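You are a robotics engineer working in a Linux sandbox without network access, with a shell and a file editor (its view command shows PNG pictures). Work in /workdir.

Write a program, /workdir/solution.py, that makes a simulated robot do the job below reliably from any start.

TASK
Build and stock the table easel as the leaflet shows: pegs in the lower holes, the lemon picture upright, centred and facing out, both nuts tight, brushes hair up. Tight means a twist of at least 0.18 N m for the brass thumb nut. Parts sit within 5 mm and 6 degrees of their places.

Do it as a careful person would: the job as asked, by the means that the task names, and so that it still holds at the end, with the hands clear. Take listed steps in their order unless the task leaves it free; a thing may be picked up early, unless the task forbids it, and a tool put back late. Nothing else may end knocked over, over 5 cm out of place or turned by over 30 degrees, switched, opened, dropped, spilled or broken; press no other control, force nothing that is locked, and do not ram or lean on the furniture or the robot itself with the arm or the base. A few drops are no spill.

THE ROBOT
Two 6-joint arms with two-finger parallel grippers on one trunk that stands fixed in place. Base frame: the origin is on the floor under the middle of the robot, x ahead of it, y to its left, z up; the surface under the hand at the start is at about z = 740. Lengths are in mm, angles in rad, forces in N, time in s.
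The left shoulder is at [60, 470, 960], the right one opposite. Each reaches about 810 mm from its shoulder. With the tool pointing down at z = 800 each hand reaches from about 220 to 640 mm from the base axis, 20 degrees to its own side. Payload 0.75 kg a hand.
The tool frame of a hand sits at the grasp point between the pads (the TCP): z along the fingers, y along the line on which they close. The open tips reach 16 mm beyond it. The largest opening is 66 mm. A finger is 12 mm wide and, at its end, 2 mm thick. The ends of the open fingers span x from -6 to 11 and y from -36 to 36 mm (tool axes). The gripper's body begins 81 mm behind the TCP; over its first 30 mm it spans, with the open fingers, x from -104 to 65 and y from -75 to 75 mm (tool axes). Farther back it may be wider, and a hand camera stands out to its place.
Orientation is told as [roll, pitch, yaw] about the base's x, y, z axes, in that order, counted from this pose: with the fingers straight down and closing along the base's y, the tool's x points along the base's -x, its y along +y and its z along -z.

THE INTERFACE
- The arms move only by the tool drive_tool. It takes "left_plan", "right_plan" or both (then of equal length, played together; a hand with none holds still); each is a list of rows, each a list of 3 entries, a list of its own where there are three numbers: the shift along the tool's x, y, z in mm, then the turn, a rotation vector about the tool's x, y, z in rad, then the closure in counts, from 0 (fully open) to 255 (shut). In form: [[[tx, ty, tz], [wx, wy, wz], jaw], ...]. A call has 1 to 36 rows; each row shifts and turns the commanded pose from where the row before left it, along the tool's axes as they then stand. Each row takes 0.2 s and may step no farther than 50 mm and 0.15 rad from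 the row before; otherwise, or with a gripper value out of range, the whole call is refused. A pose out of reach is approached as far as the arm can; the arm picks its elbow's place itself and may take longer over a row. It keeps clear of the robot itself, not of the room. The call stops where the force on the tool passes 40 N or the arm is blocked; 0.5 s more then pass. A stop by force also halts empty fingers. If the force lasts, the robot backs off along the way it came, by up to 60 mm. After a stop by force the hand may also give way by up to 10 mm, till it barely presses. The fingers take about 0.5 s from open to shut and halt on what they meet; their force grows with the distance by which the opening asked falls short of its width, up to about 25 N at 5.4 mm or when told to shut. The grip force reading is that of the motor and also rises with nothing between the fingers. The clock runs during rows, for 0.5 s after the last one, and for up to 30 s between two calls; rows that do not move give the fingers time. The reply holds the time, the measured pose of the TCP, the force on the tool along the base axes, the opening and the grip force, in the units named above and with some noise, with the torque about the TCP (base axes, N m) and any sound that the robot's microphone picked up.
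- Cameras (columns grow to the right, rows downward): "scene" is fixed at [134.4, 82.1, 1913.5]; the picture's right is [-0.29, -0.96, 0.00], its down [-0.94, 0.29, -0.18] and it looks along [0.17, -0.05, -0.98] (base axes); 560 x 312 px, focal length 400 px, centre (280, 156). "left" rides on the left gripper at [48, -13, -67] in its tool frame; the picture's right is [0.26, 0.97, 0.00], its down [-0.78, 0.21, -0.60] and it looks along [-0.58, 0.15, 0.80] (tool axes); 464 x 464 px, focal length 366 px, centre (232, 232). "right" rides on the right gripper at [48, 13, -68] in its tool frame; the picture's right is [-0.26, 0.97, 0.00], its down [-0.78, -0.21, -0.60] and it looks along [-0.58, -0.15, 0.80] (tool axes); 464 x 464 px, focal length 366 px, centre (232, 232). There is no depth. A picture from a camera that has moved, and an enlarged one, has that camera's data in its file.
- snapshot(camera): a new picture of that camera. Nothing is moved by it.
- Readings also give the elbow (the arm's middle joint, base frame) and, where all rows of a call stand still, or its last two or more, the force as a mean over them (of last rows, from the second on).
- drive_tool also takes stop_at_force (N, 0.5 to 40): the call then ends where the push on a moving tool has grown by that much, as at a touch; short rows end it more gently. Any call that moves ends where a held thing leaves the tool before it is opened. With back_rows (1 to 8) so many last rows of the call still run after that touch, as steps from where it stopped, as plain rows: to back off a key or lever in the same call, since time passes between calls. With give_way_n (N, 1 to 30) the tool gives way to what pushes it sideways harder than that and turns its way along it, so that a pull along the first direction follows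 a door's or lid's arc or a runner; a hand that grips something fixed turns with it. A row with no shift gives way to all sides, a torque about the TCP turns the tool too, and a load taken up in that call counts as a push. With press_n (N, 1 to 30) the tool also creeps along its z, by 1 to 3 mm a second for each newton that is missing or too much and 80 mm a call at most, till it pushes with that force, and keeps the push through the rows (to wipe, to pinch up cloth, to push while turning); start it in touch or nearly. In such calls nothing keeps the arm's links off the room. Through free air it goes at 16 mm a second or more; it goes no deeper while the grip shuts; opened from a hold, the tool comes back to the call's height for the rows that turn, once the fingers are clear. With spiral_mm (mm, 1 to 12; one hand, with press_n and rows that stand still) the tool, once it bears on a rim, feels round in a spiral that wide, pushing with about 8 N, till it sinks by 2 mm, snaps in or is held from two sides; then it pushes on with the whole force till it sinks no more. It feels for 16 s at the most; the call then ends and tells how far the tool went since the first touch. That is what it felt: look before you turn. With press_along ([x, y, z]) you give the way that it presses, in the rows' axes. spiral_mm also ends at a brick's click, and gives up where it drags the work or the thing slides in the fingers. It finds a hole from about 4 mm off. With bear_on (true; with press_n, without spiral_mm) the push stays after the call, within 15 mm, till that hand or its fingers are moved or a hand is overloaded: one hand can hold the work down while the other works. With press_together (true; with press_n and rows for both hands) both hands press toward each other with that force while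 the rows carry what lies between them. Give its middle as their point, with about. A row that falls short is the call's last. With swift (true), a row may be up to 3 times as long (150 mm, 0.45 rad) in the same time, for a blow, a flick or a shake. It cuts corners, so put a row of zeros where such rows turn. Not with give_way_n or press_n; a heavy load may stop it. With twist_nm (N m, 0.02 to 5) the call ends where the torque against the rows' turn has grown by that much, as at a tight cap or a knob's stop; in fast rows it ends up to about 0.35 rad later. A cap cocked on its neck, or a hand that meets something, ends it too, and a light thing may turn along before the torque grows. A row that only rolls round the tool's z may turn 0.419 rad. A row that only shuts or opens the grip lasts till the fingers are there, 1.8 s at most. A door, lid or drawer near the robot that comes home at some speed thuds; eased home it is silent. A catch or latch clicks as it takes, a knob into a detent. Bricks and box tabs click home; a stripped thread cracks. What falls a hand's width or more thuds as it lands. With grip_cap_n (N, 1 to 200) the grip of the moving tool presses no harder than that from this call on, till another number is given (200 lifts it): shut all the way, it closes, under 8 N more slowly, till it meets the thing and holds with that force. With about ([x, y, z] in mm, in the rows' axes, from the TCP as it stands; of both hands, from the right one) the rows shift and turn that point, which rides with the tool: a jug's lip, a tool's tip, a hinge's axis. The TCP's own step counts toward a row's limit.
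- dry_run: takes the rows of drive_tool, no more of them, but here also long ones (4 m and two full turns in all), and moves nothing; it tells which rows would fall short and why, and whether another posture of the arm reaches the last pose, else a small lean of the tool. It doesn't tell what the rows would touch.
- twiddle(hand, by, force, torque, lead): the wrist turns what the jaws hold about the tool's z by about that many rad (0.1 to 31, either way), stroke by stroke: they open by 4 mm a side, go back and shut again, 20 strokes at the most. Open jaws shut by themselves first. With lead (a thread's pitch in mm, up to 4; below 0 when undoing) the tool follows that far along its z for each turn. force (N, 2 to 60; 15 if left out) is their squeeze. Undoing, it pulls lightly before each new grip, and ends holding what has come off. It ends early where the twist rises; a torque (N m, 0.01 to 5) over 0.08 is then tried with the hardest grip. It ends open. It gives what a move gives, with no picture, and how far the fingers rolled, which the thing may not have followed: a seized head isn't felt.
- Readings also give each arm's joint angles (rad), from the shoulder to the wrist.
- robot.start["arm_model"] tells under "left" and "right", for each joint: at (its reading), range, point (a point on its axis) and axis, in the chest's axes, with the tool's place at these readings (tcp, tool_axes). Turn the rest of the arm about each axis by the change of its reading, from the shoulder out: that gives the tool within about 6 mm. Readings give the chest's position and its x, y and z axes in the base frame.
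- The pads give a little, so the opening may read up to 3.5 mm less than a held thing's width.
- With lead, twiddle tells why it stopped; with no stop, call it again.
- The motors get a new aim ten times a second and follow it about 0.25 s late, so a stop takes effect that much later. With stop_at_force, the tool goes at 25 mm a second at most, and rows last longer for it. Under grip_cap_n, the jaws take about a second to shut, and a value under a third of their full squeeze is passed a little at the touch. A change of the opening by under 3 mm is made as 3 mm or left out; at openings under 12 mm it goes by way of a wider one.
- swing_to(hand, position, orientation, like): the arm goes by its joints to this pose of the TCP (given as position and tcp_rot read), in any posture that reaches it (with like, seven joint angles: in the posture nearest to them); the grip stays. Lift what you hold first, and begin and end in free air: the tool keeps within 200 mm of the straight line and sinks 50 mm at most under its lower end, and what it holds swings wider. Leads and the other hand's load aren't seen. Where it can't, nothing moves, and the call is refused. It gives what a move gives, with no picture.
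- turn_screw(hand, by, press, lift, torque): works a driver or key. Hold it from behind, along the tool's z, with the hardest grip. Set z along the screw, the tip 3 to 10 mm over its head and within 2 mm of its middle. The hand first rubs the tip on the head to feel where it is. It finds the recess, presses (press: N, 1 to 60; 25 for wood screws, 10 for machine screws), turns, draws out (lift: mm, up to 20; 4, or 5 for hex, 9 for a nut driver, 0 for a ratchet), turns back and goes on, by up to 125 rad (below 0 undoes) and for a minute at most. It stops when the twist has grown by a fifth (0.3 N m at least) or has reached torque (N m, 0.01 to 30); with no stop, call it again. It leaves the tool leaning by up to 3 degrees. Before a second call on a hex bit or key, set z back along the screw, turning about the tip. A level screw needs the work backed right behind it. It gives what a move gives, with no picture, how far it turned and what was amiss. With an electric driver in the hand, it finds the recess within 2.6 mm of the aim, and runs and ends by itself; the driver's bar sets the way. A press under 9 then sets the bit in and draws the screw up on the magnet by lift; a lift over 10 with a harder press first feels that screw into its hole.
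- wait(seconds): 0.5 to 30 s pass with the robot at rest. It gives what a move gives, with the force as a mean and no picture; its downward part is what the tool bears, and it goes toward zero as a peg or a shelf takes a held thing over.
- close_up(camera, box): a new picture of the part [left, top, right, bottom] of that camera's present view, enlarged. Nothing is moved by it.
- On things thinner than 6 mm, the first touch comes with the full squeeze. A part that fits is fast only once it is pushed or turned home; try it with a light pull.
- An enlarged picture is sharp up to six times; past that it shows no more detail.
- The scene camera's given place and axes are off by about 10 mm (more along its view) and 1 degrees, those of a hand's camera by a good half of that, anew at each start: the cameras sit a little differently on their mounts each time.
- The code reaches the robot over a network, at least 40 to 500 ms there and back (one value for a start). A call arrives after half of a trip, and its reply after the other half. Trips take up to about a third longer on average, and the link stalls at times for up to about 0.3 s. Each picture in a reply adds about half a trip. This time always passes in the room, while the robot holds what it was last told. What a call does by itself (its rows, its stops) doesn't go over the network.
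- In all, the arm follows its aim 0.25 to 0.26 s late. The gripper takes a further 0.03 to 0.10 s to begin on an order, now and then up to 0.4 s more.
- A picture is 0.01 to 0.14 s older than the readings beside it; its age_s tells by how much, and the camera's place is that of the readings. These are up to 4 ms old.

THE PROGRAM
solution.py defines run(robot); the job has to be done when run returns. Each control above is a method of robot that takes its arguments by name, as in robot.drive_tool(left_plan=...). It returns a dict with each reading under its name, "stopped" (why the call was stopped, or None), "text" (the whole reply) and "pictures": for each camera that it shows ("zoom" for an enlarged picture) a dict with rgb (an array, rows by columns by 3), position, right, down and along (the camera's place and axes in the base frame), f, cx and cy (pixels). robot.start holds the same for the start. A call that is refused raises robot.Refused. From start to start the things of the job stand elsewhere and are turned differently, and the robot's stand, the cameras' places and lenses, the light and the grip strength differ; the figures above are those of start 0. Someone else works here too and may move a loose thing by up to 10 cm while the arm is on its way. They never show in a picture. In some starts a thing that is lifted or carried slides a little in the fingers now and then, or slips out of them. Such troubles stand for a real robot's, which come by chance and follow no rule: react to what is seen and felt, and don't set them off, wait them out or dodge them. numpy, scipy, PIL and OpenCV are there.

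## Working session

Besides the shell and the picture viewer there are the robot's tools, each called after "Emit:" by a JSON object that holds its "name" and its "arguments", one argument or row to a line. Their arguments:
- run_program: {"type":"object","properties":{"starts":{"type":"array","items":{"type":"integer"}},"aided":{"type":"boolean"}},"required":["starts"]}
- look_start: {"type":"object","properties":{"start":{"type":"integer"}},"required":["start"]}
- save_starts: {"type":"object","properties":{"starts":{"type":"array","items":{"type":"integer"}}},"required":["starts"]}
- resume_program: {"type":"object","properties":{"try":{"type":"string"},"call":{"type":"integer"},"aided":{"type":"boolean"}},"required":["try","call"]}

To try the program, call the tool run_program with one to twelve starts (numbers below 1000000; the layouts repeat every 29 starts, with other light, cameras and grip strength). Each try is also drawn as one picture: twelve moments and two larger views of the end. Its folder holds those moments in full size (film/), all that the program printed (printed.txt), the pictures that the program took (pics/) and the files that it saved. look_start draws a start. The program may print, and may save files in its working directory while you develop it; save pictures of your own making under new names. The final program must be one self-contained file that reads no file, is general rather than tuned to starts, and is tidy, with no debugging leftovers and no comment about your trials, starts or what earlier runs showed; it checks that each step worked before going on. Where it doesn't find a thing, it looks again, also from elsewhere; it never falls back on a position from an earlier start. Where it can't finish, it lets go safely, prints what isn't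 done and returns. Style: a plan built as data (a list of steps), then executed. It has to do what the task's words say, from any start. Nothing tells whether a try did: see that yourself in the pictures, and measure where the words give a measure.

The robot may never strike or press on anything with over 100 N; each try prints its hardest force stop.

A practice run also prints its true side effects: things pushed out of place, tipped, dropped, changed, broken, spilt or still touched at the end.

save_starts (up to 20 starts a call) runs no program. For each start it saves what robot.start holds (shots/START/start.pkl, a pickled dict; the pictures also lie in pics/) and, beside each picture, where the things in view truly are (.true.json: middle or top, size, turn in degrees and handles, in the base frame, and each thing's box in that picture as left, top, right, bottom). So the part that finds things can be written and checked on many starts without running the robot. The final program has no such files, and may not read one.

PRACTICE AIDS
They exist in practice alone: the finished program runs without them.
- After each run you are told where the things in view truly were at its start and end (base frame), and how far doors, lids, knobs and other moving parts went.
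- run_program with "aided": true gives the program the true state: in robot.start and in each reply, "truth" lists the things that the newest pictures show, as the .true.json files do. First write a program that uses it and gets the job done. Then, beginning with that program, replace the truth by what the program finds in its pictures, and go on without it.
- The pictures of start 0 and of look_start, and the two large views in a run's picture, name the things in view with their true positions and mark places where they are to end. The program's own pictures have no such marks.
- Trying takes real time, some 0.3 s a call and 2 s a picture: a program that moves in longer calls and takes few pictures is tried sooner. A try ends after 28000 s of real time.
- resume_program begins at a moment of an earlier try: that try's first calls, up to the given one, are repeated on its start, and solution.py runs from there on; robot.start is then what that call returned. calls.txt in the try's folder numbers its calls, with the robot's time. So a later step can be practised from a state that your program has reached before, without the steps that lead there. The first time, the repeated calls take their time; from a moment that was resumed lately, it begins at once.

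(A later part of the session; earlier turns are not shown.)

```bash
cd /workdir; cat src/j_nuts.py src/f_world.py
```

```text
# ---------------------------------------------------------------- the nuts

LEAD = 1.15 / (2 * np.pi)  # mm for each rad
RAIL_THICKNESS = 13.3


def round_stud(arm, seat, grip, start, end):
    """Postures that swing a hand clockwise round a stud, since it cannot stand over it and roll."""
    return inverse(arm.side, seat @ hinge(2, -np.linspace(start, end, 25)[1:]) @ grip)


class Threading(Fitting):
    """A nut is set on its stud and turned under a light push until the stud is in it. Little of the post shows
    by then, so it is followed by the rail that its stud passes through."""

    def __init__(self, world, step):
        super().__init__(world, step)
        rail, post = world['rail'], world[step.posts[0]]
        hole = min((move(rail.T, y * Y) for y in POSTS.values()), key=lambda hole: norm(hole - post.middle))
        post.put(shift(hole - move(post.T, POST_LENGTH * Z)) @ post.T, [0.7, 0.7, 0.5, 0.004, 0.004, 0.02], rail, shift(hole))
        post.play = post.covariance([0.4, 0.4, 0.1, 0.002, 0.002, 0.01], shift(hole))
        self.things.insert(2, rail)
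        rail.loosen()

    def room_needed(self):
        turns = hinge(2, -np.linspace(0, self.step.stroke, 4))
        tools = self.step.aim(self.world) @ turns @ self.spin @ inv(self.thing.local)
        return super().room_needed() + [part for tool in tools for part in hand_at(self.arm, tool, WIDEST)]

    def swing(self, angle):
        seat, grip = self.step.aim(self.world, self.step.entry - 3.5), self.spin @ inv(self.thing.local)
        self.arm.follow(round_stud(self.arm, seat, grip, 0, angle), pace=25, touching=True)
        self.spin = self.spin @ turn(Z, -angle)
        self.thing.loosen(0.3)

    def bear_on(self):
        self.push(self.step.entry - 3, 2)
        self.swing(self.step.stroke)
        self.watch()
        if self.lift > self.step.entry - 3:
            self.swing(-self.step.stroke)

    def sink(self):
        return True

    def check(self):
        if self.miss() > 3 or self.lift > self.step.entry - 2:
            raise Trouble(f'the {self.thing.name} is not on its stud')


class Tightening:
    """A nut is run down its stud in strokes, until the hardest grip slips on it."""

    def __init__(self, world, step):
        self.world, self.step, self.nut = world, step, world[step.thing]
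        self.nut.put(self.nut.T, doubt(2, 0.01), world['rail'])
        self.nut.play = self.nut.covariance([1, 1, 0.7, 0.006, 0.006, 0.001], self.nut.T)
        self.stroke, self.carry, self.grip = self.longest_stroke()
        self.arm, self.turned, self.first_lifts = self.carry.arm, 0.0, []

    @property
    def seat(self):
        return pose(self.step.aim(self.world)[:3, :3], self.nut.T[:3, 3])

    @property
    def lift(self):
        return move(inv(self.world['rail'].T), self.nut.T[:3, 3])[2] - RAIL_THICKNESS

    @property
    def left(self):
        """The lift as the last few pictures and the turns since then tell it."""
        return np.median(self.first_lifts[-5:]) - LEAD * self.turned

    @property
    def slipped(self):
        """How much farther the nut would have come in the last strokes if it had followed them."""
        lifts = self.first_lifts[-int(2.4 / (LEAD * self.stroke)) - 2:]
        return np.median(lifts[-3:]) - np.median(lifts[:3])

    def longest_stroke(self):
        lift, choices = np.clip(self.lift, 0, self.step.entry), []
        seated = self.seat @ shift(0, 0, -lift)
        for stroke in (2.4, 2.0, 1.7, 1.4, 1.1, 0.8, 0.6, 0.4):
            target = Target(seated @ shift(0, 0, 1.5), seated[:3, 2], lift, stroke=stroke)
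            reaches = [Reach(arm, self.nut, target) for arm in self.world.arms]
            choices.append((stroke, cheapest(link(reach, reach) for reach in reaches)))
        stroke, carry = min(choices, key=lambda choice: choice[1].cost + 6 / choice[0])
        note('strokes', [(s, c.cost) for s, c in choices], stroke)
        if carry.cost == np.inf:
            raise Trouble(f'the {self.nut.name} cannot be turned')
        return stroke, carry, inv(seated) @ carry.pick.tool

    def watch(self):
        for share in (1, 2, 3):
            self.nut.loosen(share)
            self.world['rail'].loosen(share)
            seen = self.world.look(self.arm.camera, [self.world['rail'], self.nut])
            note('  see', list(seen.values()), self.nut.quality, self.world['rail'].quality, self.lift, self.step.lift(self.world))
            if seen[self.nut]:
                self.first_lifts.append(self.lift + LEAD * self.turned)
                return
        raise Trouble(f'the {self.nut.name} is not seen on its stud')

    def begin(self):
        arm = self.arm
        if arm_clearance(arm, arm.q[None], [(self.nut.shape, self.nut.T)])[0] < 15:
            withdraw(arm, self.carry.pick.opening)
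        park(self.world.other(arm))
        arm.open(self.carry.pick.opening)
        travel_to(arm, backed(self.seat @ self.grip, RETREAT))
        self.watch()
        arm.go(self.seat @ self.grip)
        self.watch()

    def turn(self, pieces):
        """Makes a stroke, lets go and swings back; gives the mean twist that was read. Slipping fingers may walk
        along the nut and would then drag the easel, so the stroke ends early if they do."""
        arm, seat, angle, twists = self.arm, self.seat, 0.0, []
        arm.settle(seat @ self.grip, -6 * arm.T[:3, 2], 2.2)
        start = gap(arm.T, seat @ self.grip)  # note
        arm.shut(200)
        if not -5 < arm.width - self.carry.width < 2.5:
            raise Trouble(f'the {self.nut.name} was not grasped well')
        grip = inv(seat) @ arm.T
        for goal in np.linspace(0, self.stroke, pieces + 1)[1:]:
            arm.follow(round_stud(arm, seat, grip, angle, goal), pace=40 if pieces == 1 else 25, touching=True)
            angle, (force, torque) = goal, arm.wrench
            twists.append((torque + np.cross(arm.T[:3, 3] - self.nut.middle, force) / 1000) @ seat[:3, 2])
            walked = gap(arm.T, seat @ turn(Z, -angle) @ grip)
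            note('    piece', angle, twists[-1], force, walked[:3]) if pieces > 1 else 0  # note
            if norm(walked[:3]) > 4:
                break
        note('stroke', self.lift, self.left, angle, start[:3], walked[:3], np.mean(twists))
        self.turned += angle
        self.nut.local = self.nut.local @ shift(0, 0, -LEAD * angle * (pieces == 1))
        arm.open(min(self.carry.pick.opening, 46))
        arm.follow(round_stud(arm, self.seat, self.grip, angle, 0.08), round_stud(arm, self.seat, self.grip, 0.08, 0),
                   pace=(60, 12))
        self.watch()
        return np.mean(twists)

    def run(self):
        try:
            self.begin()
            while self.left > 2 and LEAD * self.turned < self.step.entry and not (self.left < 3 and self.slipped > 0.8):
                self.turn(1)
            enough, twists = self.turned + (min(self.left, 2) + 1.1) / LEAD, []
            while self.turned < enough and not (len(twists) > 3 and min(twists[-2:]) > np.mean(twists[:2]) + 0.1):
                twists.append(self.turn(int(self.stroke / 0.5) + 1))
                if len(twists) > 5 and self.slipped > 1.7:
                    break
            if self.left > 2.8:
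                raise Trouble(f'the {self.nut.name} does not get tight')
        finally:
            withdraw(self.arm, self.carry.pick.opening)


# ---------------------------------------------------------------- centring the canvas

FINGERTIPS = np.array([3.7, 0.0, 16.0])


def nudging_postures(arm, point, way, length):
    """Postures, the easiest first, in which shut fingers are at a point and can push along a way from there."""
    random, count = arm.world.random, 3000
    tools = swing(Z, way) @ hinge(2, random.uniform(-np.pi, np.pi, count)) @ hinge(1, random.uniform(0, 1.5, count))
    tools = shift(point) @ tools @ hinge(2, random.uniform(-np.pi, np.pi, count)) @ shift(-FINGERTIPS)
    postures, ends = inverse(arm.side, tools), inverse(arm.side, shift(length * way) @ tools)
    ease = np.minimum(np.minimum(slack(postures), slack(ends)), 0.35) + 0.15 * tools[:, :3, 2] @ way
    order = np.argsort(-ease)[:300]
    order = order[np.minimum(slack(postures[order]), slack(ends[order])) > 0.05]
    return postures[order], ends[order]


class Centring:
    """The canvas creeps while the nuts are turned; shut fingers slide it back to the middle of the ledge."""

    def __init__(self, world, step):
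        self.world, self.step, self.canvas = world, step, world[step.thing]
        self.things = [world['base'], world['ledge'], self.canvas]

    @property
    def offset(self):
        return np.mean([move(inv(middle), self.canvas.middle)[1]
                        for middle in (self.world['ledge'].T, self.world['base'].T @ EASEL)])

    def watch(self, arm):
        self.canvas.play = self.canvas.covariance([0.3, 4, 0.1, 0.003, 0.01, 0.01], self.canvas.T)
        self.canvas.loosen()
        seen = self.world.look(arm.camera, self.things)[self.canvas]
        note('  canvas', seen, self.canvas.quality, self.offset)
        return seen

    def view(self, arm, beside=()):
        """Takes a camera to where it sees the front of the canvas."""
        for _ in range(3):
            postures = viewpoints(arm, self.canvas.middle, (280, 460), (0.5, 1.5), 4000)
            postures = postures[(forward(arm.side, postures) @ arm.camera.local)[:, :3, 2] @ self.canvas.T[:3, 0] > 0.5]
            postures = postures[arm_clearance(arm, postures, list(beside)) > 20]
            if reach_any(arm, postures) and self.watch(arm):
                return
        raise Trouble('the canvas is not seen on the easel')

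    def slide(self):
        world, side, length = self.world, np.sign(self.offset), abs(self.offset) + 14
        way = -side * self.canvas.T[:3, 1]
        for arm in world.arms[::int(side)]:
            starts, ends = nudging_postures(arm, move(self.canvas.T, (-1, side * 104, 50)), way, length)
            clear = arm_clearance(arm, ends, world.placed([self.canvas]), 0) > 5
            park(world.other(arm))
            arm.open(0)
            if reach_any(arm, starts[clear], 8):
                break
        else:
            raise Trouble('the canvas cannot be pushed')
        observer, start, pushed = world.other(arm), arm.T, 9.0
        self.watch(arm)
        self.view(observer, arm.placed())
        while side * self.offset > 1 and pushed < length + 16:
            pushed += np.clip(side * self.offset * 0.7, 1.5, 6)
            arm.go(shift(pushed * way) @ start, 2, touching=True)
            self.watch(observer)
        arm.go(start, 6)

    def run(self):
        self.view(nearer_arm(self.world, self.canvas.middle))
        for _ in range(3):
            if abs(self.offset) > 2:
                self.slide()
        if abs(self.offset) > 4:
            raise Trouble('the canvas is not centred')


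# ---------------------------------------------------------------- the world: looking and keeping clear

THINGS = {'base': 'base', 'leaflet': 'leaflet', 'canvas': 'canvas', 'holder': 'holder', 'rack': 'rack',
          'ledge': 'ledge', 'upright 1': 'upright', 'upright 2': 'upright', 'rail': 'rail', 'clamp': 'clamp',
          'cup': 'cup', 'yellow pot': 'yellow pot', 'green pot': 'green pot', 'red brush': 'red brush',
          'blue brush': 'blue brush', 'nut 1': 'nut', 'nut 2': 'nut', 'peg 1': 'peg', 'peg 2': 'peg'}
PLATFORM = Shape([Solid(box((-200, 170), (-900, 900), (600, 845)))]
                 + [Solid(box((-20, 140), (y - 80, y + 80), (845, 1010))) for y in (-470, 470)])
UNSEEN = Shape([Solid(box((200, 1100), (-900, 900), (TABLE_Z, TABLE_Z + 160)))])
SEEN = 0.48


class World:
    """The robot, the things on the table and what the pictures tell of them."""

    def __init__(self, robot):
        self.robot, self.belief, self.random = robot, Filter(), np.random.default_rng(0)
        self.arms = [Arm(self, name) for name in SIDES]
        self.things = {name: Thing(self.belief, name, kind) for name, kind in THINGS.items()}
        self.lenses = {name: Picture(None, shot['rgb'], shot['f'], (shot['cx'], shot['cy']))
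                       for name, shot in robot.start['pictures'].items()}
        self.table, self.surveyed = np.array([(450.0, 0.0), (451.0, 1.0)]), False
        self.done, self.setbacks = [], 0

    def __getitem__(self, name):
        return self.things[name]

    def other(self, arm):
        return self.arms[arm is self.arms[0]]

    def holder_of(self, thing):
        return next((arm for arm in self.arms if arm.load is thing), None)

    def swap(self, one, other):
        self.things[one], self.things[other] = self[other], self[one]
        self[one].name, self[other].name = one, other

    def relocate(self, thing, T):
        """Notes that a thing has been taken from where it rested."""
        if self['holder'].parent is thing:
            self['holder'].put(self['holder'].T, flat_doubt(4, 0.04))
        thing.parent, thing.local = None, T

    def call(self, control, **arguments):
        reply = getattr(self.robot, control)(**arguments)
        for arm in self.arms:
            if arm.name + '_joint angles' in reply:
                reading, arm.width = joint_reading(reply, arm.name), reply[arm.name + '_grip_width']
                arm.wrench = np.array([reply[arm.name + '_force'], reply[arm.name + '_wrist_torque']])
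                if arm.name + '_plan' in arguments or np.abs(reading - arm.joints.reading).max() > 1e-4:
                    arm.joints.moved(reading)
        return reply

    def placed(self, without=()):
        return [(thing.shape, thing.T) for thing in self.things.values() if thing.found and thing not in without]

    def backdrop(self, without=()):
        """All that a camera may see."""
        top = Shape([Solid(box(*self.table.T, (TABLE_Z - 30, TABLE_Z)), 'table')])
        return self.placed(without) + [(top, np.eye(4))] + [part for arm in self.arms for part in arm.placed()]

    def window(self, camera, C, points):
        """The part of a camera's view, as left, top, right and bottom, that shows some points enlarged."""
        lens = self.lenses[camera.name]
        pixels = np.clip(lens.pixels(move(inv(C), points)), 0, lens.size)
        share = np.clip(((np.ptp(pixels, axis=0) + 16) / lens.size).max(), 1 / 4, 1)
        corner = np.clip((pixels.min(0) + pixels.max(0) - share * lens.size) / 2, 0, (1 - share) * lens.size)
        return np.rint(np.r_[corner, corner + share * lens.size]).astype(int).tolist()

    def shoot(self, camera, window=None):
        if window is None or window[2] - window[0] > 0.8 * self.lenses[camera.name].size[0]:
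            shot = self.call('snapshot', camera=camera.name)['pictures'][camera.name]
        else:
            shot = self.call('close_up', camera=camera.name, box=window)['pictures']['zoom']
        return Picture(camera, shot['rgb'], shot['f'], (shot['cx'], shot['cy']))

    def fit(self, picture, thing, sought=None):
        spread = self.belief.spread(relative(thing, picture.camera))
        found = fit(picture, picture.camera.T, thing.shape, thing.T, self.backdrop([thing]), spread, sought)
        return found if found and found.count >= 22 else None

    def measure(self, picture, thing, sought=None):
        """Corrects the belief by a thing's edges in a picture. Gives the fit, or None if the thing is hidden."""
        for again in (True, True, False):
            found = self.fit(picture, thing, sought)
            if not found or found.quality < SEEN:
                return found
            G, step = relative(thing, picture.camera), gap(thing.T, found.T)
            self.belief.correct(G, step)
            if not again or norm(step[:3]) < 4 and norm(step[3:]) < 0.03:
                self.belief.P = self.belief.narrowed(G, found.information)
                return found

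    def track(self, pictures, thing):
        """Measures a thing in some pictures and allows for a jolt if that fits them clearly better. Tells for each
        picture whether the thing was seen, or None if it was hidden."""
        before, outcomes = self.belief.state(), []
        for jolt, order in ((0, 1), (1, 1), (1, -1))[:len(pictures) + 1]:
            self.belief.restore(before)
            thing.loosen(jolt)
            fits = [self.measure(picture, thing) for picture in pictures[::order]][::order]
            if len(pictures) > 1:
                fits = [found and self.fit(picture, thing) for found, picture in zip(fits, pictures)]
            if not jolt:
                weights = np.array([min(found.count, 80) if found else 1e-3 for found in fits])
            thing.quality = np.average([found.quality if found else 0.4 for found in fits], weights=weights)
            merit = thing.quality - 0.08 if jolt else max(thing.quality, SEEN)
            outcomes.append((merit, self.belief.state(), [found and bool(found.quality >= SEEN) for found in fits]))
            if merit > 0.85 or weights.max() < 30:
                break
        _, state, seen = max(outcomes, key=lambda outcome: outcome[0])
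        self.belief.restore(state)
        note('    jolt', thing.name, [outcome[0] for outcome in outcomes]) if state is not outcomes[0][1] else 0  # note
        return seen

    def picture(self, camera, points=None):
        """A new picture, enlarged around the points if any are given."""
        return self.shoot(camera, None if points is None else self.window(camera, camera.T, points))

    def study(self, pictures, things):
        return {thing: self.track(pictures, thing) for thing in things if thing.found}

    def look(self, camera, things):
        return {thing: seen[0] for thing, seen in self.study([self.picture(camera)], things).items()}

    def obstacles(self, arm, without=()):
        unseen = [] if self.surveyed else [(UNSEEN, np.eye(4))]
        return self.placed([arm.load, *without]) + self.other(arm).placed() + [(PLATFORM, np.eye(4))] + unseen


def clearance(points, radii, obstacles, floor=TABLE_Z, most=30.0):
    """For each set of spheres, its least distance from the table and the obstacles, up to a most."""
    least = np.minimum((points[..., 2] - radii).min(1) - floor, most)
    low, high = (points - radii[:, None]).min(1) - most, (points + radii[:, None]).max(1) + most
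    for shape, T in obstacles:
        corners = move(T, box(*zip(shape.low, shape.high)))
        sets = np.flatnonzero(((low < corners.max(0)) & (high > corners.min(0))).all(1) & (least > -3))
        local = (points[sets] - T[:3, 3]) @ T[:3, :3]
        i, j = np.nonzero(np.maximum(shape.low - local, local - shape.high).max(2) - radii < least[sets, None])
        if len(i):
            distance = np.min([solid.distance(local[i, j]) for solid in shape.solids], 0)
            np.minimum.at(least, sets[i], distance - radii[j])
    return least


def arm_clearance(arm, postures, obstacles, opening=None, laden=False, floor=TABLE_Z):
    """The clearance of an arm, and of its load if laden, in each posture."""
    points, radii = arm.spheres(postures, arm.width if opening is None else opening)
    if laden and arm.load:
        skin, tools = move(arm.load.local, SKINS[arm.load.kind]), forward(arm.side, postures)
        points = np.concatenate([points, skin @ tools[:, :3, :3].transpose(0, 2, 1) + tools[:, None, :3, 3]], 1)
        radii = np.r_[radii, np.zeros(len(skin))]
    return clearance(points, radii, obstacles, floor)


SKINS = {kind: shape.skin(max(6, shape.radius / 10)) for kind, shape in SHAPES.items()}
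KEPT_UPRIGHT = ('cup', 'yellow pot', 'green pot')


def route(arm, goal, margin=18.0, sway=0.5):
    """Postures that take an arm to a goal posture clear of everything, by way of random ones if need be."""
    world, start = arm.world, arm.q
    obstacles, weights = world.obstacles(arm), np.array([550, 500, 400, 130, 220, 110])
    ends = arm_clearance(arm, np.array([start, goal]), obstacles, laden=True) - 1.5

    def lean(postures):
        if arm.load is None or arm.load.kind not in KEPT_UPRIGHT:
            return np.zeros(len(postures))
        return angle_between((forward(arm.side, postures) @ arm.load.local)[:, :3, 2], Z)

    def passable(postures):
        room = [end + 0.08 * norm((postures - q) * weights) for end, q in zip(ends, (start, goal))]
        return ((arm_clearance(arm, postures, obstacles, laden=True) >= np.minimum(np.minimum(*room), margin))
                & (lean(postures) < lean(np.array([start, goal])).max() + sway))

    def leg(a, b):
        return np.linspace(a, b, int(norm((b - a) * weights) / 18) + 2)

    def around(q):
        """Postures above and behind one."""
        tools = [shift(0, 0, up) @ forward(arm.side, q) @ shift(0, 0, -back)
                 for up, back in ((70, 0), (180, 0), (320, 0), (0, 70), (80, 70), (200, 140))]
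        return np.vstack([inverse(arm.side, np.array(tools)), q - np.outer((0.25, 0.55, 0.9), np.eye(6)[1])])

    nodes, verdicts = np.array([start, goal]), {}
    for spread in (0, 0.2, 0.3, 0.5, 0.5, 1, 1, 1.5, 2):
        extra = np.vstack([around(start), around(goal)])
        if spread:
            mixed = nodes[world.random.integers(len(nodes), size=(2, 30))]
            extra = mixed[0] + world.random.uniform(0, 0.5, (30, 1)) * (mixed[1] - mixed[0])
            extra += spread * (world.random.normal(0, (0.3, 0.25, 0.3, 0.5, 0.4, 0.5), (30, 6)) - (0, 0.3, 0, 0, 0, 0))
        extra = extra[slack(extra) > 0]
        nodes = np.vstack([nodes, extra[passable(extra)]]) if len(extra) else nodes
        lengths = norm((nodes[:, None] - nodes) * weights) + 120
        for _ in range(80):
            failed = np.array([edge for edge, passed in verdicts.items() if not passed], int).reshape(-1, 2)
            blame = 15 * np.bincount(failed.ravel(), minlength=len(nodes))
            costs = lengths + blame + blame[:, None]
            costs[failed[:, 0], failed[:, 1]] = costs[failed[:, 1], failed[:, 0]] = np.inf
            before = dijkstra(costs, indices=1, return_predecessors=True)[1]
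            if before[0] < 0:
                break
            way = [0]
            while way[-1] != 1:
                way.append(before[way[-1]])
            for i, j in zip(way, way[1:]):
                if (i, j) not in verdicts:
                    verdicts[i, j] = passable(leg(nodes[i], nodes[j])).all()
                if not verdicts[i, j]:
                    break
            else:
                return [leg(nodes[i], nodes[j]) for i, j in zip(way, way[1:])]
    raise Trouble(f'no way was found for the {arm.name} arm')


def drive(arm, legs):
    for leg in legs:
        arm.follow(leg[1:], pace=40.0 if arm.load else 80.0)


def travel(arm, goal):
    """Takes an arm to a posture; the other arm makes way if need be."""
    other = arm.world.other(arm)
    if np.abs(goal - arm.q).max() > 0.02:
        try:
            legs = route(arm, goal)
        except Trouble:
            if not other.load:
                drive(other, route(other, Arm.PARKED))
            legs = route(arm, goal, 10.0, 1.2)
        drive(arm, legs)


def park(*arms):
    for arm in arms:
        if np.abs(Arm.PARKED - arm.q).max() > 0.15:
            travel(arm, Arm.PARKED)
```

```bash
cd /workdir; for s in 20 21 46 48 23 27 24; do echo == $s; grep -E "astray|STEP|FINISHED|unseen" runs/037_start$s/log.txt | cut -d' ' -f1,3- | tr '\n' '|' | sed 's/-0\.00/0/g;s/STEP //g;s/astray //g;s/Fitting//g' | cut -c1-2300; echo; done
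```

```text
== 20
c77 upright 1 |c118 upright 1 (0.09 0.50 0.06) 1.50|c119 upright 2 |c177 upright 2 (0.16 0.84 0.54) 1.27|c178 peg 1 |c220 peg 1 (-0.24 0.25 0.24) 3.19|c221 peg 2 |c271 peg 2 (-0.06 0.13 0.43) 2.57|c272 ledge |c344 ledge (0.14 -0.76 -0.04) 1.38|c345 canvas |c397 canvas (-2.58 -3.99 -0.39) 2.10|c398 clamp |c469 clamp (-0.68 -0.35 0.10) 0.74|c470 rail |c560 rail (0.38 1.21 0.26) 1.87|c561 nut 1 Threading|c613 nut 1 Tightening|c766 nut 2 Threading|c826 nut 2 Tightening|c988 canvas Centring|c1008 green pot |c1051 green pot (0.40 0.53 1.25) 0.69|c1052 yellow pot |c1088 yellow pot (0.76 -0.37 1.20) 0.16|c1089 cup |c1125 cup (0.26 0.57 1.02) 1.15|c1126 red brush |c1177 red brush (0.99 0.54 0.51) 0.34|c1178 blue brush |c1242 blue brush (-0.24 0.37 0.40) 0.49|c1246 unseen [upright 1 peg 1 peg 2 ledge cup red brush blue brush]|c1249 unseen [upright 1 peg 1 peg 2 ledge cup]|c1252 unseen [peg 1 peg 2 ledge cup]|c1254 unseen [peg 1 peg 2 cup]|c1256 unseen [peg 1 peg 2 cup]|c1259 unseen [peg 1]|c1262 unseen [peg 1]|c1265 unseen [peg 1]|c1265 upright 1 (-1.08 1.28 0.69) 1.89|c1265 upright 2 (-0.78 0.38 0.04) 1.78|c1265 peg 1 (-0.06 -0.88 0.20) 3.23|c1265 peg 2 (-0.18 -0.84 1.15) 2.64|c1265 ledge (-0.96 -1.20 0.27) 1.90|c1265 canvas (-0.05 -2.50 -0.11) 2.68|c1265 clamp (0.40 -0.22 -0.81) 2.38|c1265 rail (1.02 0.20 0.66) 1.82|c1265 nut 1 (-0.30 -0.23 0.72) 0.96|c1265 nut 2 (-0.10 -0.24 2.09) 1.00|c1265 green pot (0.39 0.50 1.16) 0.76|c1265 yellow pot (1.03 -0.51 1.24) 0.22|c1265 cup (0.20 0.40 1.05) 1.31|c1265 red brush (0.87 0.56 0.84) 0.36|c1265 blue brush (-0.35 0.43 0.72) 0.59|c1265 FINISHED|

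== 21
c66 upright 1 |c106 upright 1 (-0.54 -1.37 1.48) 1.75|c107 upright 2 |c186 upright 2 (-0.38 0.25 0.36) 1.66|c187 peg 1 |c228 peg 1 (-0.15 0.19 0.02) 2.34|c229 peg 2 |c286 peg 2 (-0.21 0.54 0.17) 3.07|c287 ledge |c380 ledge (0.26 -0.40 0.34) 1.84|c381 canvas |c418 canvas (0.24 -1.64 -1.54) 1.25|c419 clamp |c479 clamp (-0.54 0.31 -0.43) 0.65|c480 rail |c548 rail (-0.76 0.78 -0.11) 1.16|c549 nut 1 Threading|c589 nut 1 Tightening|c858 nut 2 Threading|c902 nut 2 Tightening|c1084 canvas Centring|c1087 green pot |c1126 green pot (0.12 0.03 2.14) 1.06|c1127 yellow pot |c1168 yellow pot (0.23 0.36 1.43) 0.89|c1169 cup |c1207 cup (0.39 0.80 1.32) 0.45|c1208 red brush |c1249 red brush (-0.03 -0.53 0.25) 0.07|c1250 blue brush |c1296 blue brush (0.28 -0.22 0.10) 0.65|c1302 unseen [upright 1 peg 1 peg 2 ledge rail nut 1 nut 2 red brush blue brush]|c1304 unseen [peg 1 peg 2 nut 2]|c1307 unseen [peg 1 peg 2 nut 2]|c1309 unseen [peg 1 peg 2 nut 2]|c1311 unseen [peg 1 peg 2 nut 2]|c1314 unseen [peg 1 peg 2]|c1317 unseen [peg 1 peg 2]|c1320 unseen [peg 1 peg 2]|c1320 upright 1 (-0.63 0.24 -0.01) 1.68|c1320 upright 2 (-2.13 0.64 1.89) 2.29|c1320 peg 1 (0.01 0.03 0.70) 2.79|c1320 peg 2 (1.29 -0.12 -0.82) 3.30|c1320 ledge (-0.43 -1.32 -0.92) 4.61|c1320 canvas (-0.32 0.13 -1.96) 2.27|c1320 clamp (0.79 0.01 -2.34) 1.94|c1320 rail (1.03 0.87 0.56) 1.34|c1320 nut 1 (0.02 0.68 2.01) 0.48|c1320 nut 2 (1.00 -0.29 0.67) 0.69|c1320 green pot (0.59 -0.17 1.57) 1.44|c1320 yellow pot (0.17 0.31 1.64) 0.66|c1320 cup (0.43 1.03 1.24) 1.59|c1320 red brush (0.00 -0.36 0.61) 0.20|c1320 blue brush (0.32 -0.25 0.38) 0.55|c1320 FINISHED|

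== 46
c81 upright 1 |c117 upright 1 (0.20 0.22 0.24) 1.35|c118 upright 2 |c158 upright 2 (-0.04 0.45 0.46) 1.46|c159 peg 1 |c211 peg 1 (-0.76 0.27 0.44) 2.99|c212 peg 2 |c253 peg 2 (-0.44 -0.15 0.46) 3.27|c254 ledge |c355 ledge (0.56 -0.36 0.10) 2.13|c356 canvas |c424 canvas (1.67 0.44 -1.78) 0.68|c425 clamp |c475 clamp (-0.38 -0.02 -0.10) 0.18|c476 rail |c527 rail (0.34 -0.36 -0.18) 0.57|c528 nut 1 Threading|c571 nut 1 Tightening|c758 nut 2 Threading|c798 nut 2 Tightening|c950 canvas Centring|c953 green pot |c991 green pot (0.17 0.19 1.28) 0.84|c992 yellow pot |c1030 yellow pot (-0.16 0.90 1.29) 1.03|c1031 cup |c1073 cup (0.54 0.43 1.17) 1.01|c1074 red brush |c1118 red brush (-0.24 -0.26 -0.07) 0.47|c1119 blue brush |c1181 blue brush (0.67 1.30 -0.39) 0.40|c1186 unseen [upright 2 peg 1 peg 2 ledge clamp nut 1 nut 2 red brush blue brush]|c1188 unseen [upright 2 peg 1 peg 2 ledge clamp]|c1191 unseen [upright 2 peg 1 peg 2 ledge]|c1193 unseen [upright 2 peg 1 peg 2 ledge]|c1195 unseen [upright 2 peg 1 peg 2]|c1198 unseen [peg 1 peg 2]|c1201 unseen [peg 1 peg 2]|c1204 unseen [peg 1 peg 2]|c1204 upright 1 (-0.57 0.19 -0.27) 1.80|c1204 upright 2 (2.61 -0.09 1.40) 1.62|c1204 peg 1 (-0.82 -0.52 1.73) 3.28|c1204 peg 2 (-2.74 0.52 -0.58) 2.56|c1204 ledge (-2.50 0.04 -0.15) 3.43|c1204 canvas (-1.15 0.50 -1.33) 2.27|c1204 clamp (-0.40 0.37 -2.32) 1.57|c1204 rail (0.84 0.10 0.70) 1.66|c1204 nut 1 (0.32 -0.23 2.20) 1.92|c1204 nut 2 (0.17 -0.17 0.60) 1.06|c1204 green pot (0.24 0.02 1.25) 1.03|c1204 yellow pot (-0.02 0.95 1.37) 0.98|c1204 cup (0.49 0 1.04) 1.21|c1204 red brush (-0.08 -0.24 0.52) 0.54|c1204 blue brush (0.18 1.04 0.19) 0.49|c1204 FINISHED|

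== 48
c97 upright 1 |c157 upright 1 (0.29 1.31 0.40) 1.56|c158 upright 2 |c201 upright 2 (-0.45 -0.17 0.71) 1.56|c202 peg 1 |c238 peg 1 (0.04 0.68 -0.15) 2.19|c239 peg 2 |c305 peg 2 (-0.19 -0.40 0.30) 3.37|c306 ledge |c375 ledge (0.03 -0.11 -0.26) 1.20|c376 canvas |c437 canvas (-0.32 -0.20 -0.91) 2.05|c438 clamp |c631 clamp (-0.45 -0.73 -0.14) 0.99|c632 rail |c687 rail (-0.40 -0.48 -0.21) 1.08|c688 nut 1 Threading|c754 nut 1 Tightening|c963 nut 2 Threading|c1027 nut 2 Tightening|c1180 canvas Centring|c1183 green pot |c1249 green pot (0.54 0.29 1.39) 0.84|c1250 yellow pot |c1294 yellow pot (0.01 0.09 1.10) 1.02|c1295 cup |c1338 cup (0.61 0.13 1.10) 0.59|c1339 red brush |c1435 red brush (0.16 0.20 0.08) 0.94|c1436 blue brush |c1477 blue brush (-0.41 0.08 0.39) 0.32|c1481 unseen [upright 2 peg 1 peg 2 clamp nut 2 green pot yellow pot]|c1483 unseen [peg 1 peg 2 green pot yellow pot]|c1486 unseen [peg 1 peg 2 green pot yellow pot]|c1488 unseen [peg 1 peg 2 green pot yellow pot]|c1490 unseen [peg 1 peg 2 green pot yellow pot]|c1493 unseen [peg 1 peg 2]|c1496 unseen [peg 1 peg 2]|c1499 unseen [peg 1 peg 2]|c1499 upright 1 (-2.89 2.57 0.53) 1.53|c1499 upright 2 (2.30 2.47 1.35) 0.79|c1499 peg 1 (2.60 -1.97 -0.05) 1.98|c1499 peg 2 (-1.98 -2.43 -0.31) 2.14|c1499 ledge (-0.14 -2.47 -1.43) 2.42|c1499 canvas (-0.42 -3.30 -1.55) 2.78|c1499 clamp (3.17 -2.59 -3.20) 1.95|c1499 rail (0.55 0.23 0.55) 1.77|c1499 nut 1 (-1.84 0.65 1.96) 1.01|c1499 nut 2 (-1.83 -1.76 0.82) 0.87|c1499 green pot (0.29 0.17 1.31) 0.84|c1499 yellow pot (0.14 -0.31 1.05) 1.19|c1499 cup (-0.08 1.01 1.36) 1.52|c1499 red brush (0.01 0.38 0.60) 0.95|c1499 blue brush (-0.48 0.22 0.74) 0.68|c1499 FINISHED|

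== 23
c132 upright 1 |c169 upright 1 (-0.13 0.60 0.65) 1.52|c170 upright 2 |c216 upright 2 (0.98 0.63 0.20) 1.50|c217 peg 1 |c256 peg 1 (-0.12 0.11 0.18) 2.48|c257 peg 2 |c292 peg 2 (-0.11 -0.04 0.20) 2.48|c293 ledge |c385 ledge (-0.56 -1.09 0.41) 1.49|c386 canvas |c447 canvas (0.68 1.26 -0.17) 1.55|c448 clamp |c514 clamp (-1.19 -2.08 -0.10) 1.66|c515 rail |c600 rail (0.05 0.28 0.74) 1.20|c601 nut 1 Threading|c646 nut 1 Tightening|c893 nut 2 Threading|c953 nut 2 Tightening|c1136 canvas Centring|c1139 green pot |c1173 green pot (0.05 0.61 1.10) 1.14|c1174 yellow pot |c1221 yellow pot (0.08 0.57 1.32) 0.31|c1222 cup |c1264 cup (0.14 -0.55 1.14) 0.69|c1265 red brush |c1327 red brush (0.37 0.21 0.56) 0.87|c1328 blue brush |c1384 blue brush (0.30 0.58 0.74) 0.49|c1388 unseen [peg 1 peg 2 ledge nut 2 red brush blue brush]|c1390 unseen [peg 1 peg 2 ledge blue brush]|c1393 unseen [peg 1 peg 2 ledge]|c1396 unseen [peg 1 peg 2 ledge]|c1398 unseen [peg 1 peg 2 ledge]|c1401 unseen [peg 1 peg 2 ledge]|c1404 unseen [peg 1 peg 2 ledge]|c1407 unseen [peg 1 peg 2]|c1407 upright 1 (-0.13 0.30 -0.30) 1.57|c1407 upright 2 (0.56 -0.88 0.84) 1.75|c1407 peg 1 (-0.52 -0.22 1.34) 2.66|c1407 peg 2 (-0.93 1.20 0.11) 2.27|c1407 ledge (0.18 -0.12 0.43) 1.79|c1407 canvas (0.34 1.51 0.20) 1.71|c1407 clamp (1.32 0.62 0.41) 1.82|c1407 rail (1.17 0.88 0.74) 1.60|c1407 nut 1 (0.32 -0.04 2.21) 0.38|c1407 nut 2 (0.16 0.08 1.05) 0.64|c1407 green pot (-0.08 0.34 1.05) 1.05|c1407 yellow pot (0.25 0.48 1.42) 0.42|c1407 cup (0.02 0 1.13) 1.83|c1407 red brush (0.02 0.28 0.97) 0.74|c1407 blue brush (0.29 0.68 0.91) 0.52|c1407 FINISHED|

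== 27
c76 upright 1 |c122 upright 1 (1.21 1.52 -0.04) 1.38|c123 upright 2 |c196 upright 2 (0.14 1.35 0.27) 1.47|c197 peg 1 |c266 peg 1 (-0.27 -0.21 0.27) 3.16|c267 peg 2 |c308 peg 2 (-0.37 0.02 0.28) 3.08|c309 ledge |c454 ledge (0.62 0.94 -1.27) 1.26|c455 canvas |c489 canvas (-0.15 0.09 -0.49) 0.97|c490 clamp |c559 clamp (0.43 -0.50 -0.42) 1.43|c560 rail |c605 rail (0.94 -0.19 0.18) 1.06|c606 nut 1 Threading|c643 nut 1 Tightening|c839 nut 2 Threading|c899 nut 2 Tightening|c1063 canvas Centring|c1066 green pot |c1131 green pot (0.31 0.45 1.20) 0.60|c1132 yellow pot |c1176 yellow pot (0.25 0.56 1.10) 0.78|c1177 cup |c1218 cup (0.83 0.13 1.41) 0.91|c1219 red brush |c1273 red brush (0.49 -0.29 0.43) 0.63|c1274 blue brush |c1323 blue brush (0.62 0.61 0.22) 0.16|c1328 unseen [peg 1 peg 2 ledge nut 1 nut 2 green pot yellow pot cup]|c1330 unseen [peg 1 peg 2 cup]|c1333 unseen [peg 2]|c1335 unseen []|c1335 upright 1 (0.00 0.45 -0.23) 2.35|c1335 upright 2 (-0.50 0.16 0.51) 1.98|c1335 peg 1 (-1.43 -1.16 1.69) 4.55|c1335 peg 2 (-0.51 -0.05 0.53) 3.21|c1335 ledge (0.03 -0.25 0.30) 1.41|c1335 canvas (-0.38 -0.34 -0.21) 1.80|c1335 clamp (1.07 -0.53 0.11) 2.44|c1335 rail (0.82 -0.11 0.56) 1.99|c1335 nut 1 (-0.10 -0.07 1.47) 1.01|c1335 nut 2 (-0.09 -0.27 1.21) 0.14|c1335 green pot (0.37 0.45 1.16) 0.54|c1335 yellow pot (0.34 0.57 1.15) 0.90|c1335 cup (0.87 0.15 1.26) 0.95|c1335 red brush (0.14 -0.24 0.70) 0.65|c1335 blue brush (0.63 0.68 0.52) 0.16|c1335 FINISHED|

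== 24
c40 upright 1 |c101 upright 1 (-0.12 0.69 0.72) 1.33|c102 upright 2 |c142 upright 2 (-0.33 -0.32 0.69) 1.45|c143 peg 1 |c210 peg 1 (-0.03 0.08 0.17) 2.96|c211 peg 2 |c310 peg 2 (-0.32 -0.36 0) 2.54|c311 ledge |c401 ledge (0.03 -0.73 0.19) 1.71|c402 canvas |c455 canvas (0.87 1.21 -0.93) 1.03|c456 clamp |c522 clamp (-0.14 1.46 -0.03) 1.64|c523 rail |c608 rail (-0.57 0 1.73) 1.26|c609 nut 1 Threading|c653 nut 1 Tightening|c863 nut 2 Threading|c981 nut 2 Tightening|c1143 canvas Centring|c1150 green pot |c1210 green pot (-0.05 -0.04 1.03) 0.83|c1211 yellow pot |c1253 yellow pot (0.08 0.74 1.41) 1.14|c1254 cup |c1322 cup (0.33 0.60 1.52) 0.75|c1323 red brush |c1366 red brush (-0.08 0.41 0.85) 0.27|c1367 blue brush |
```

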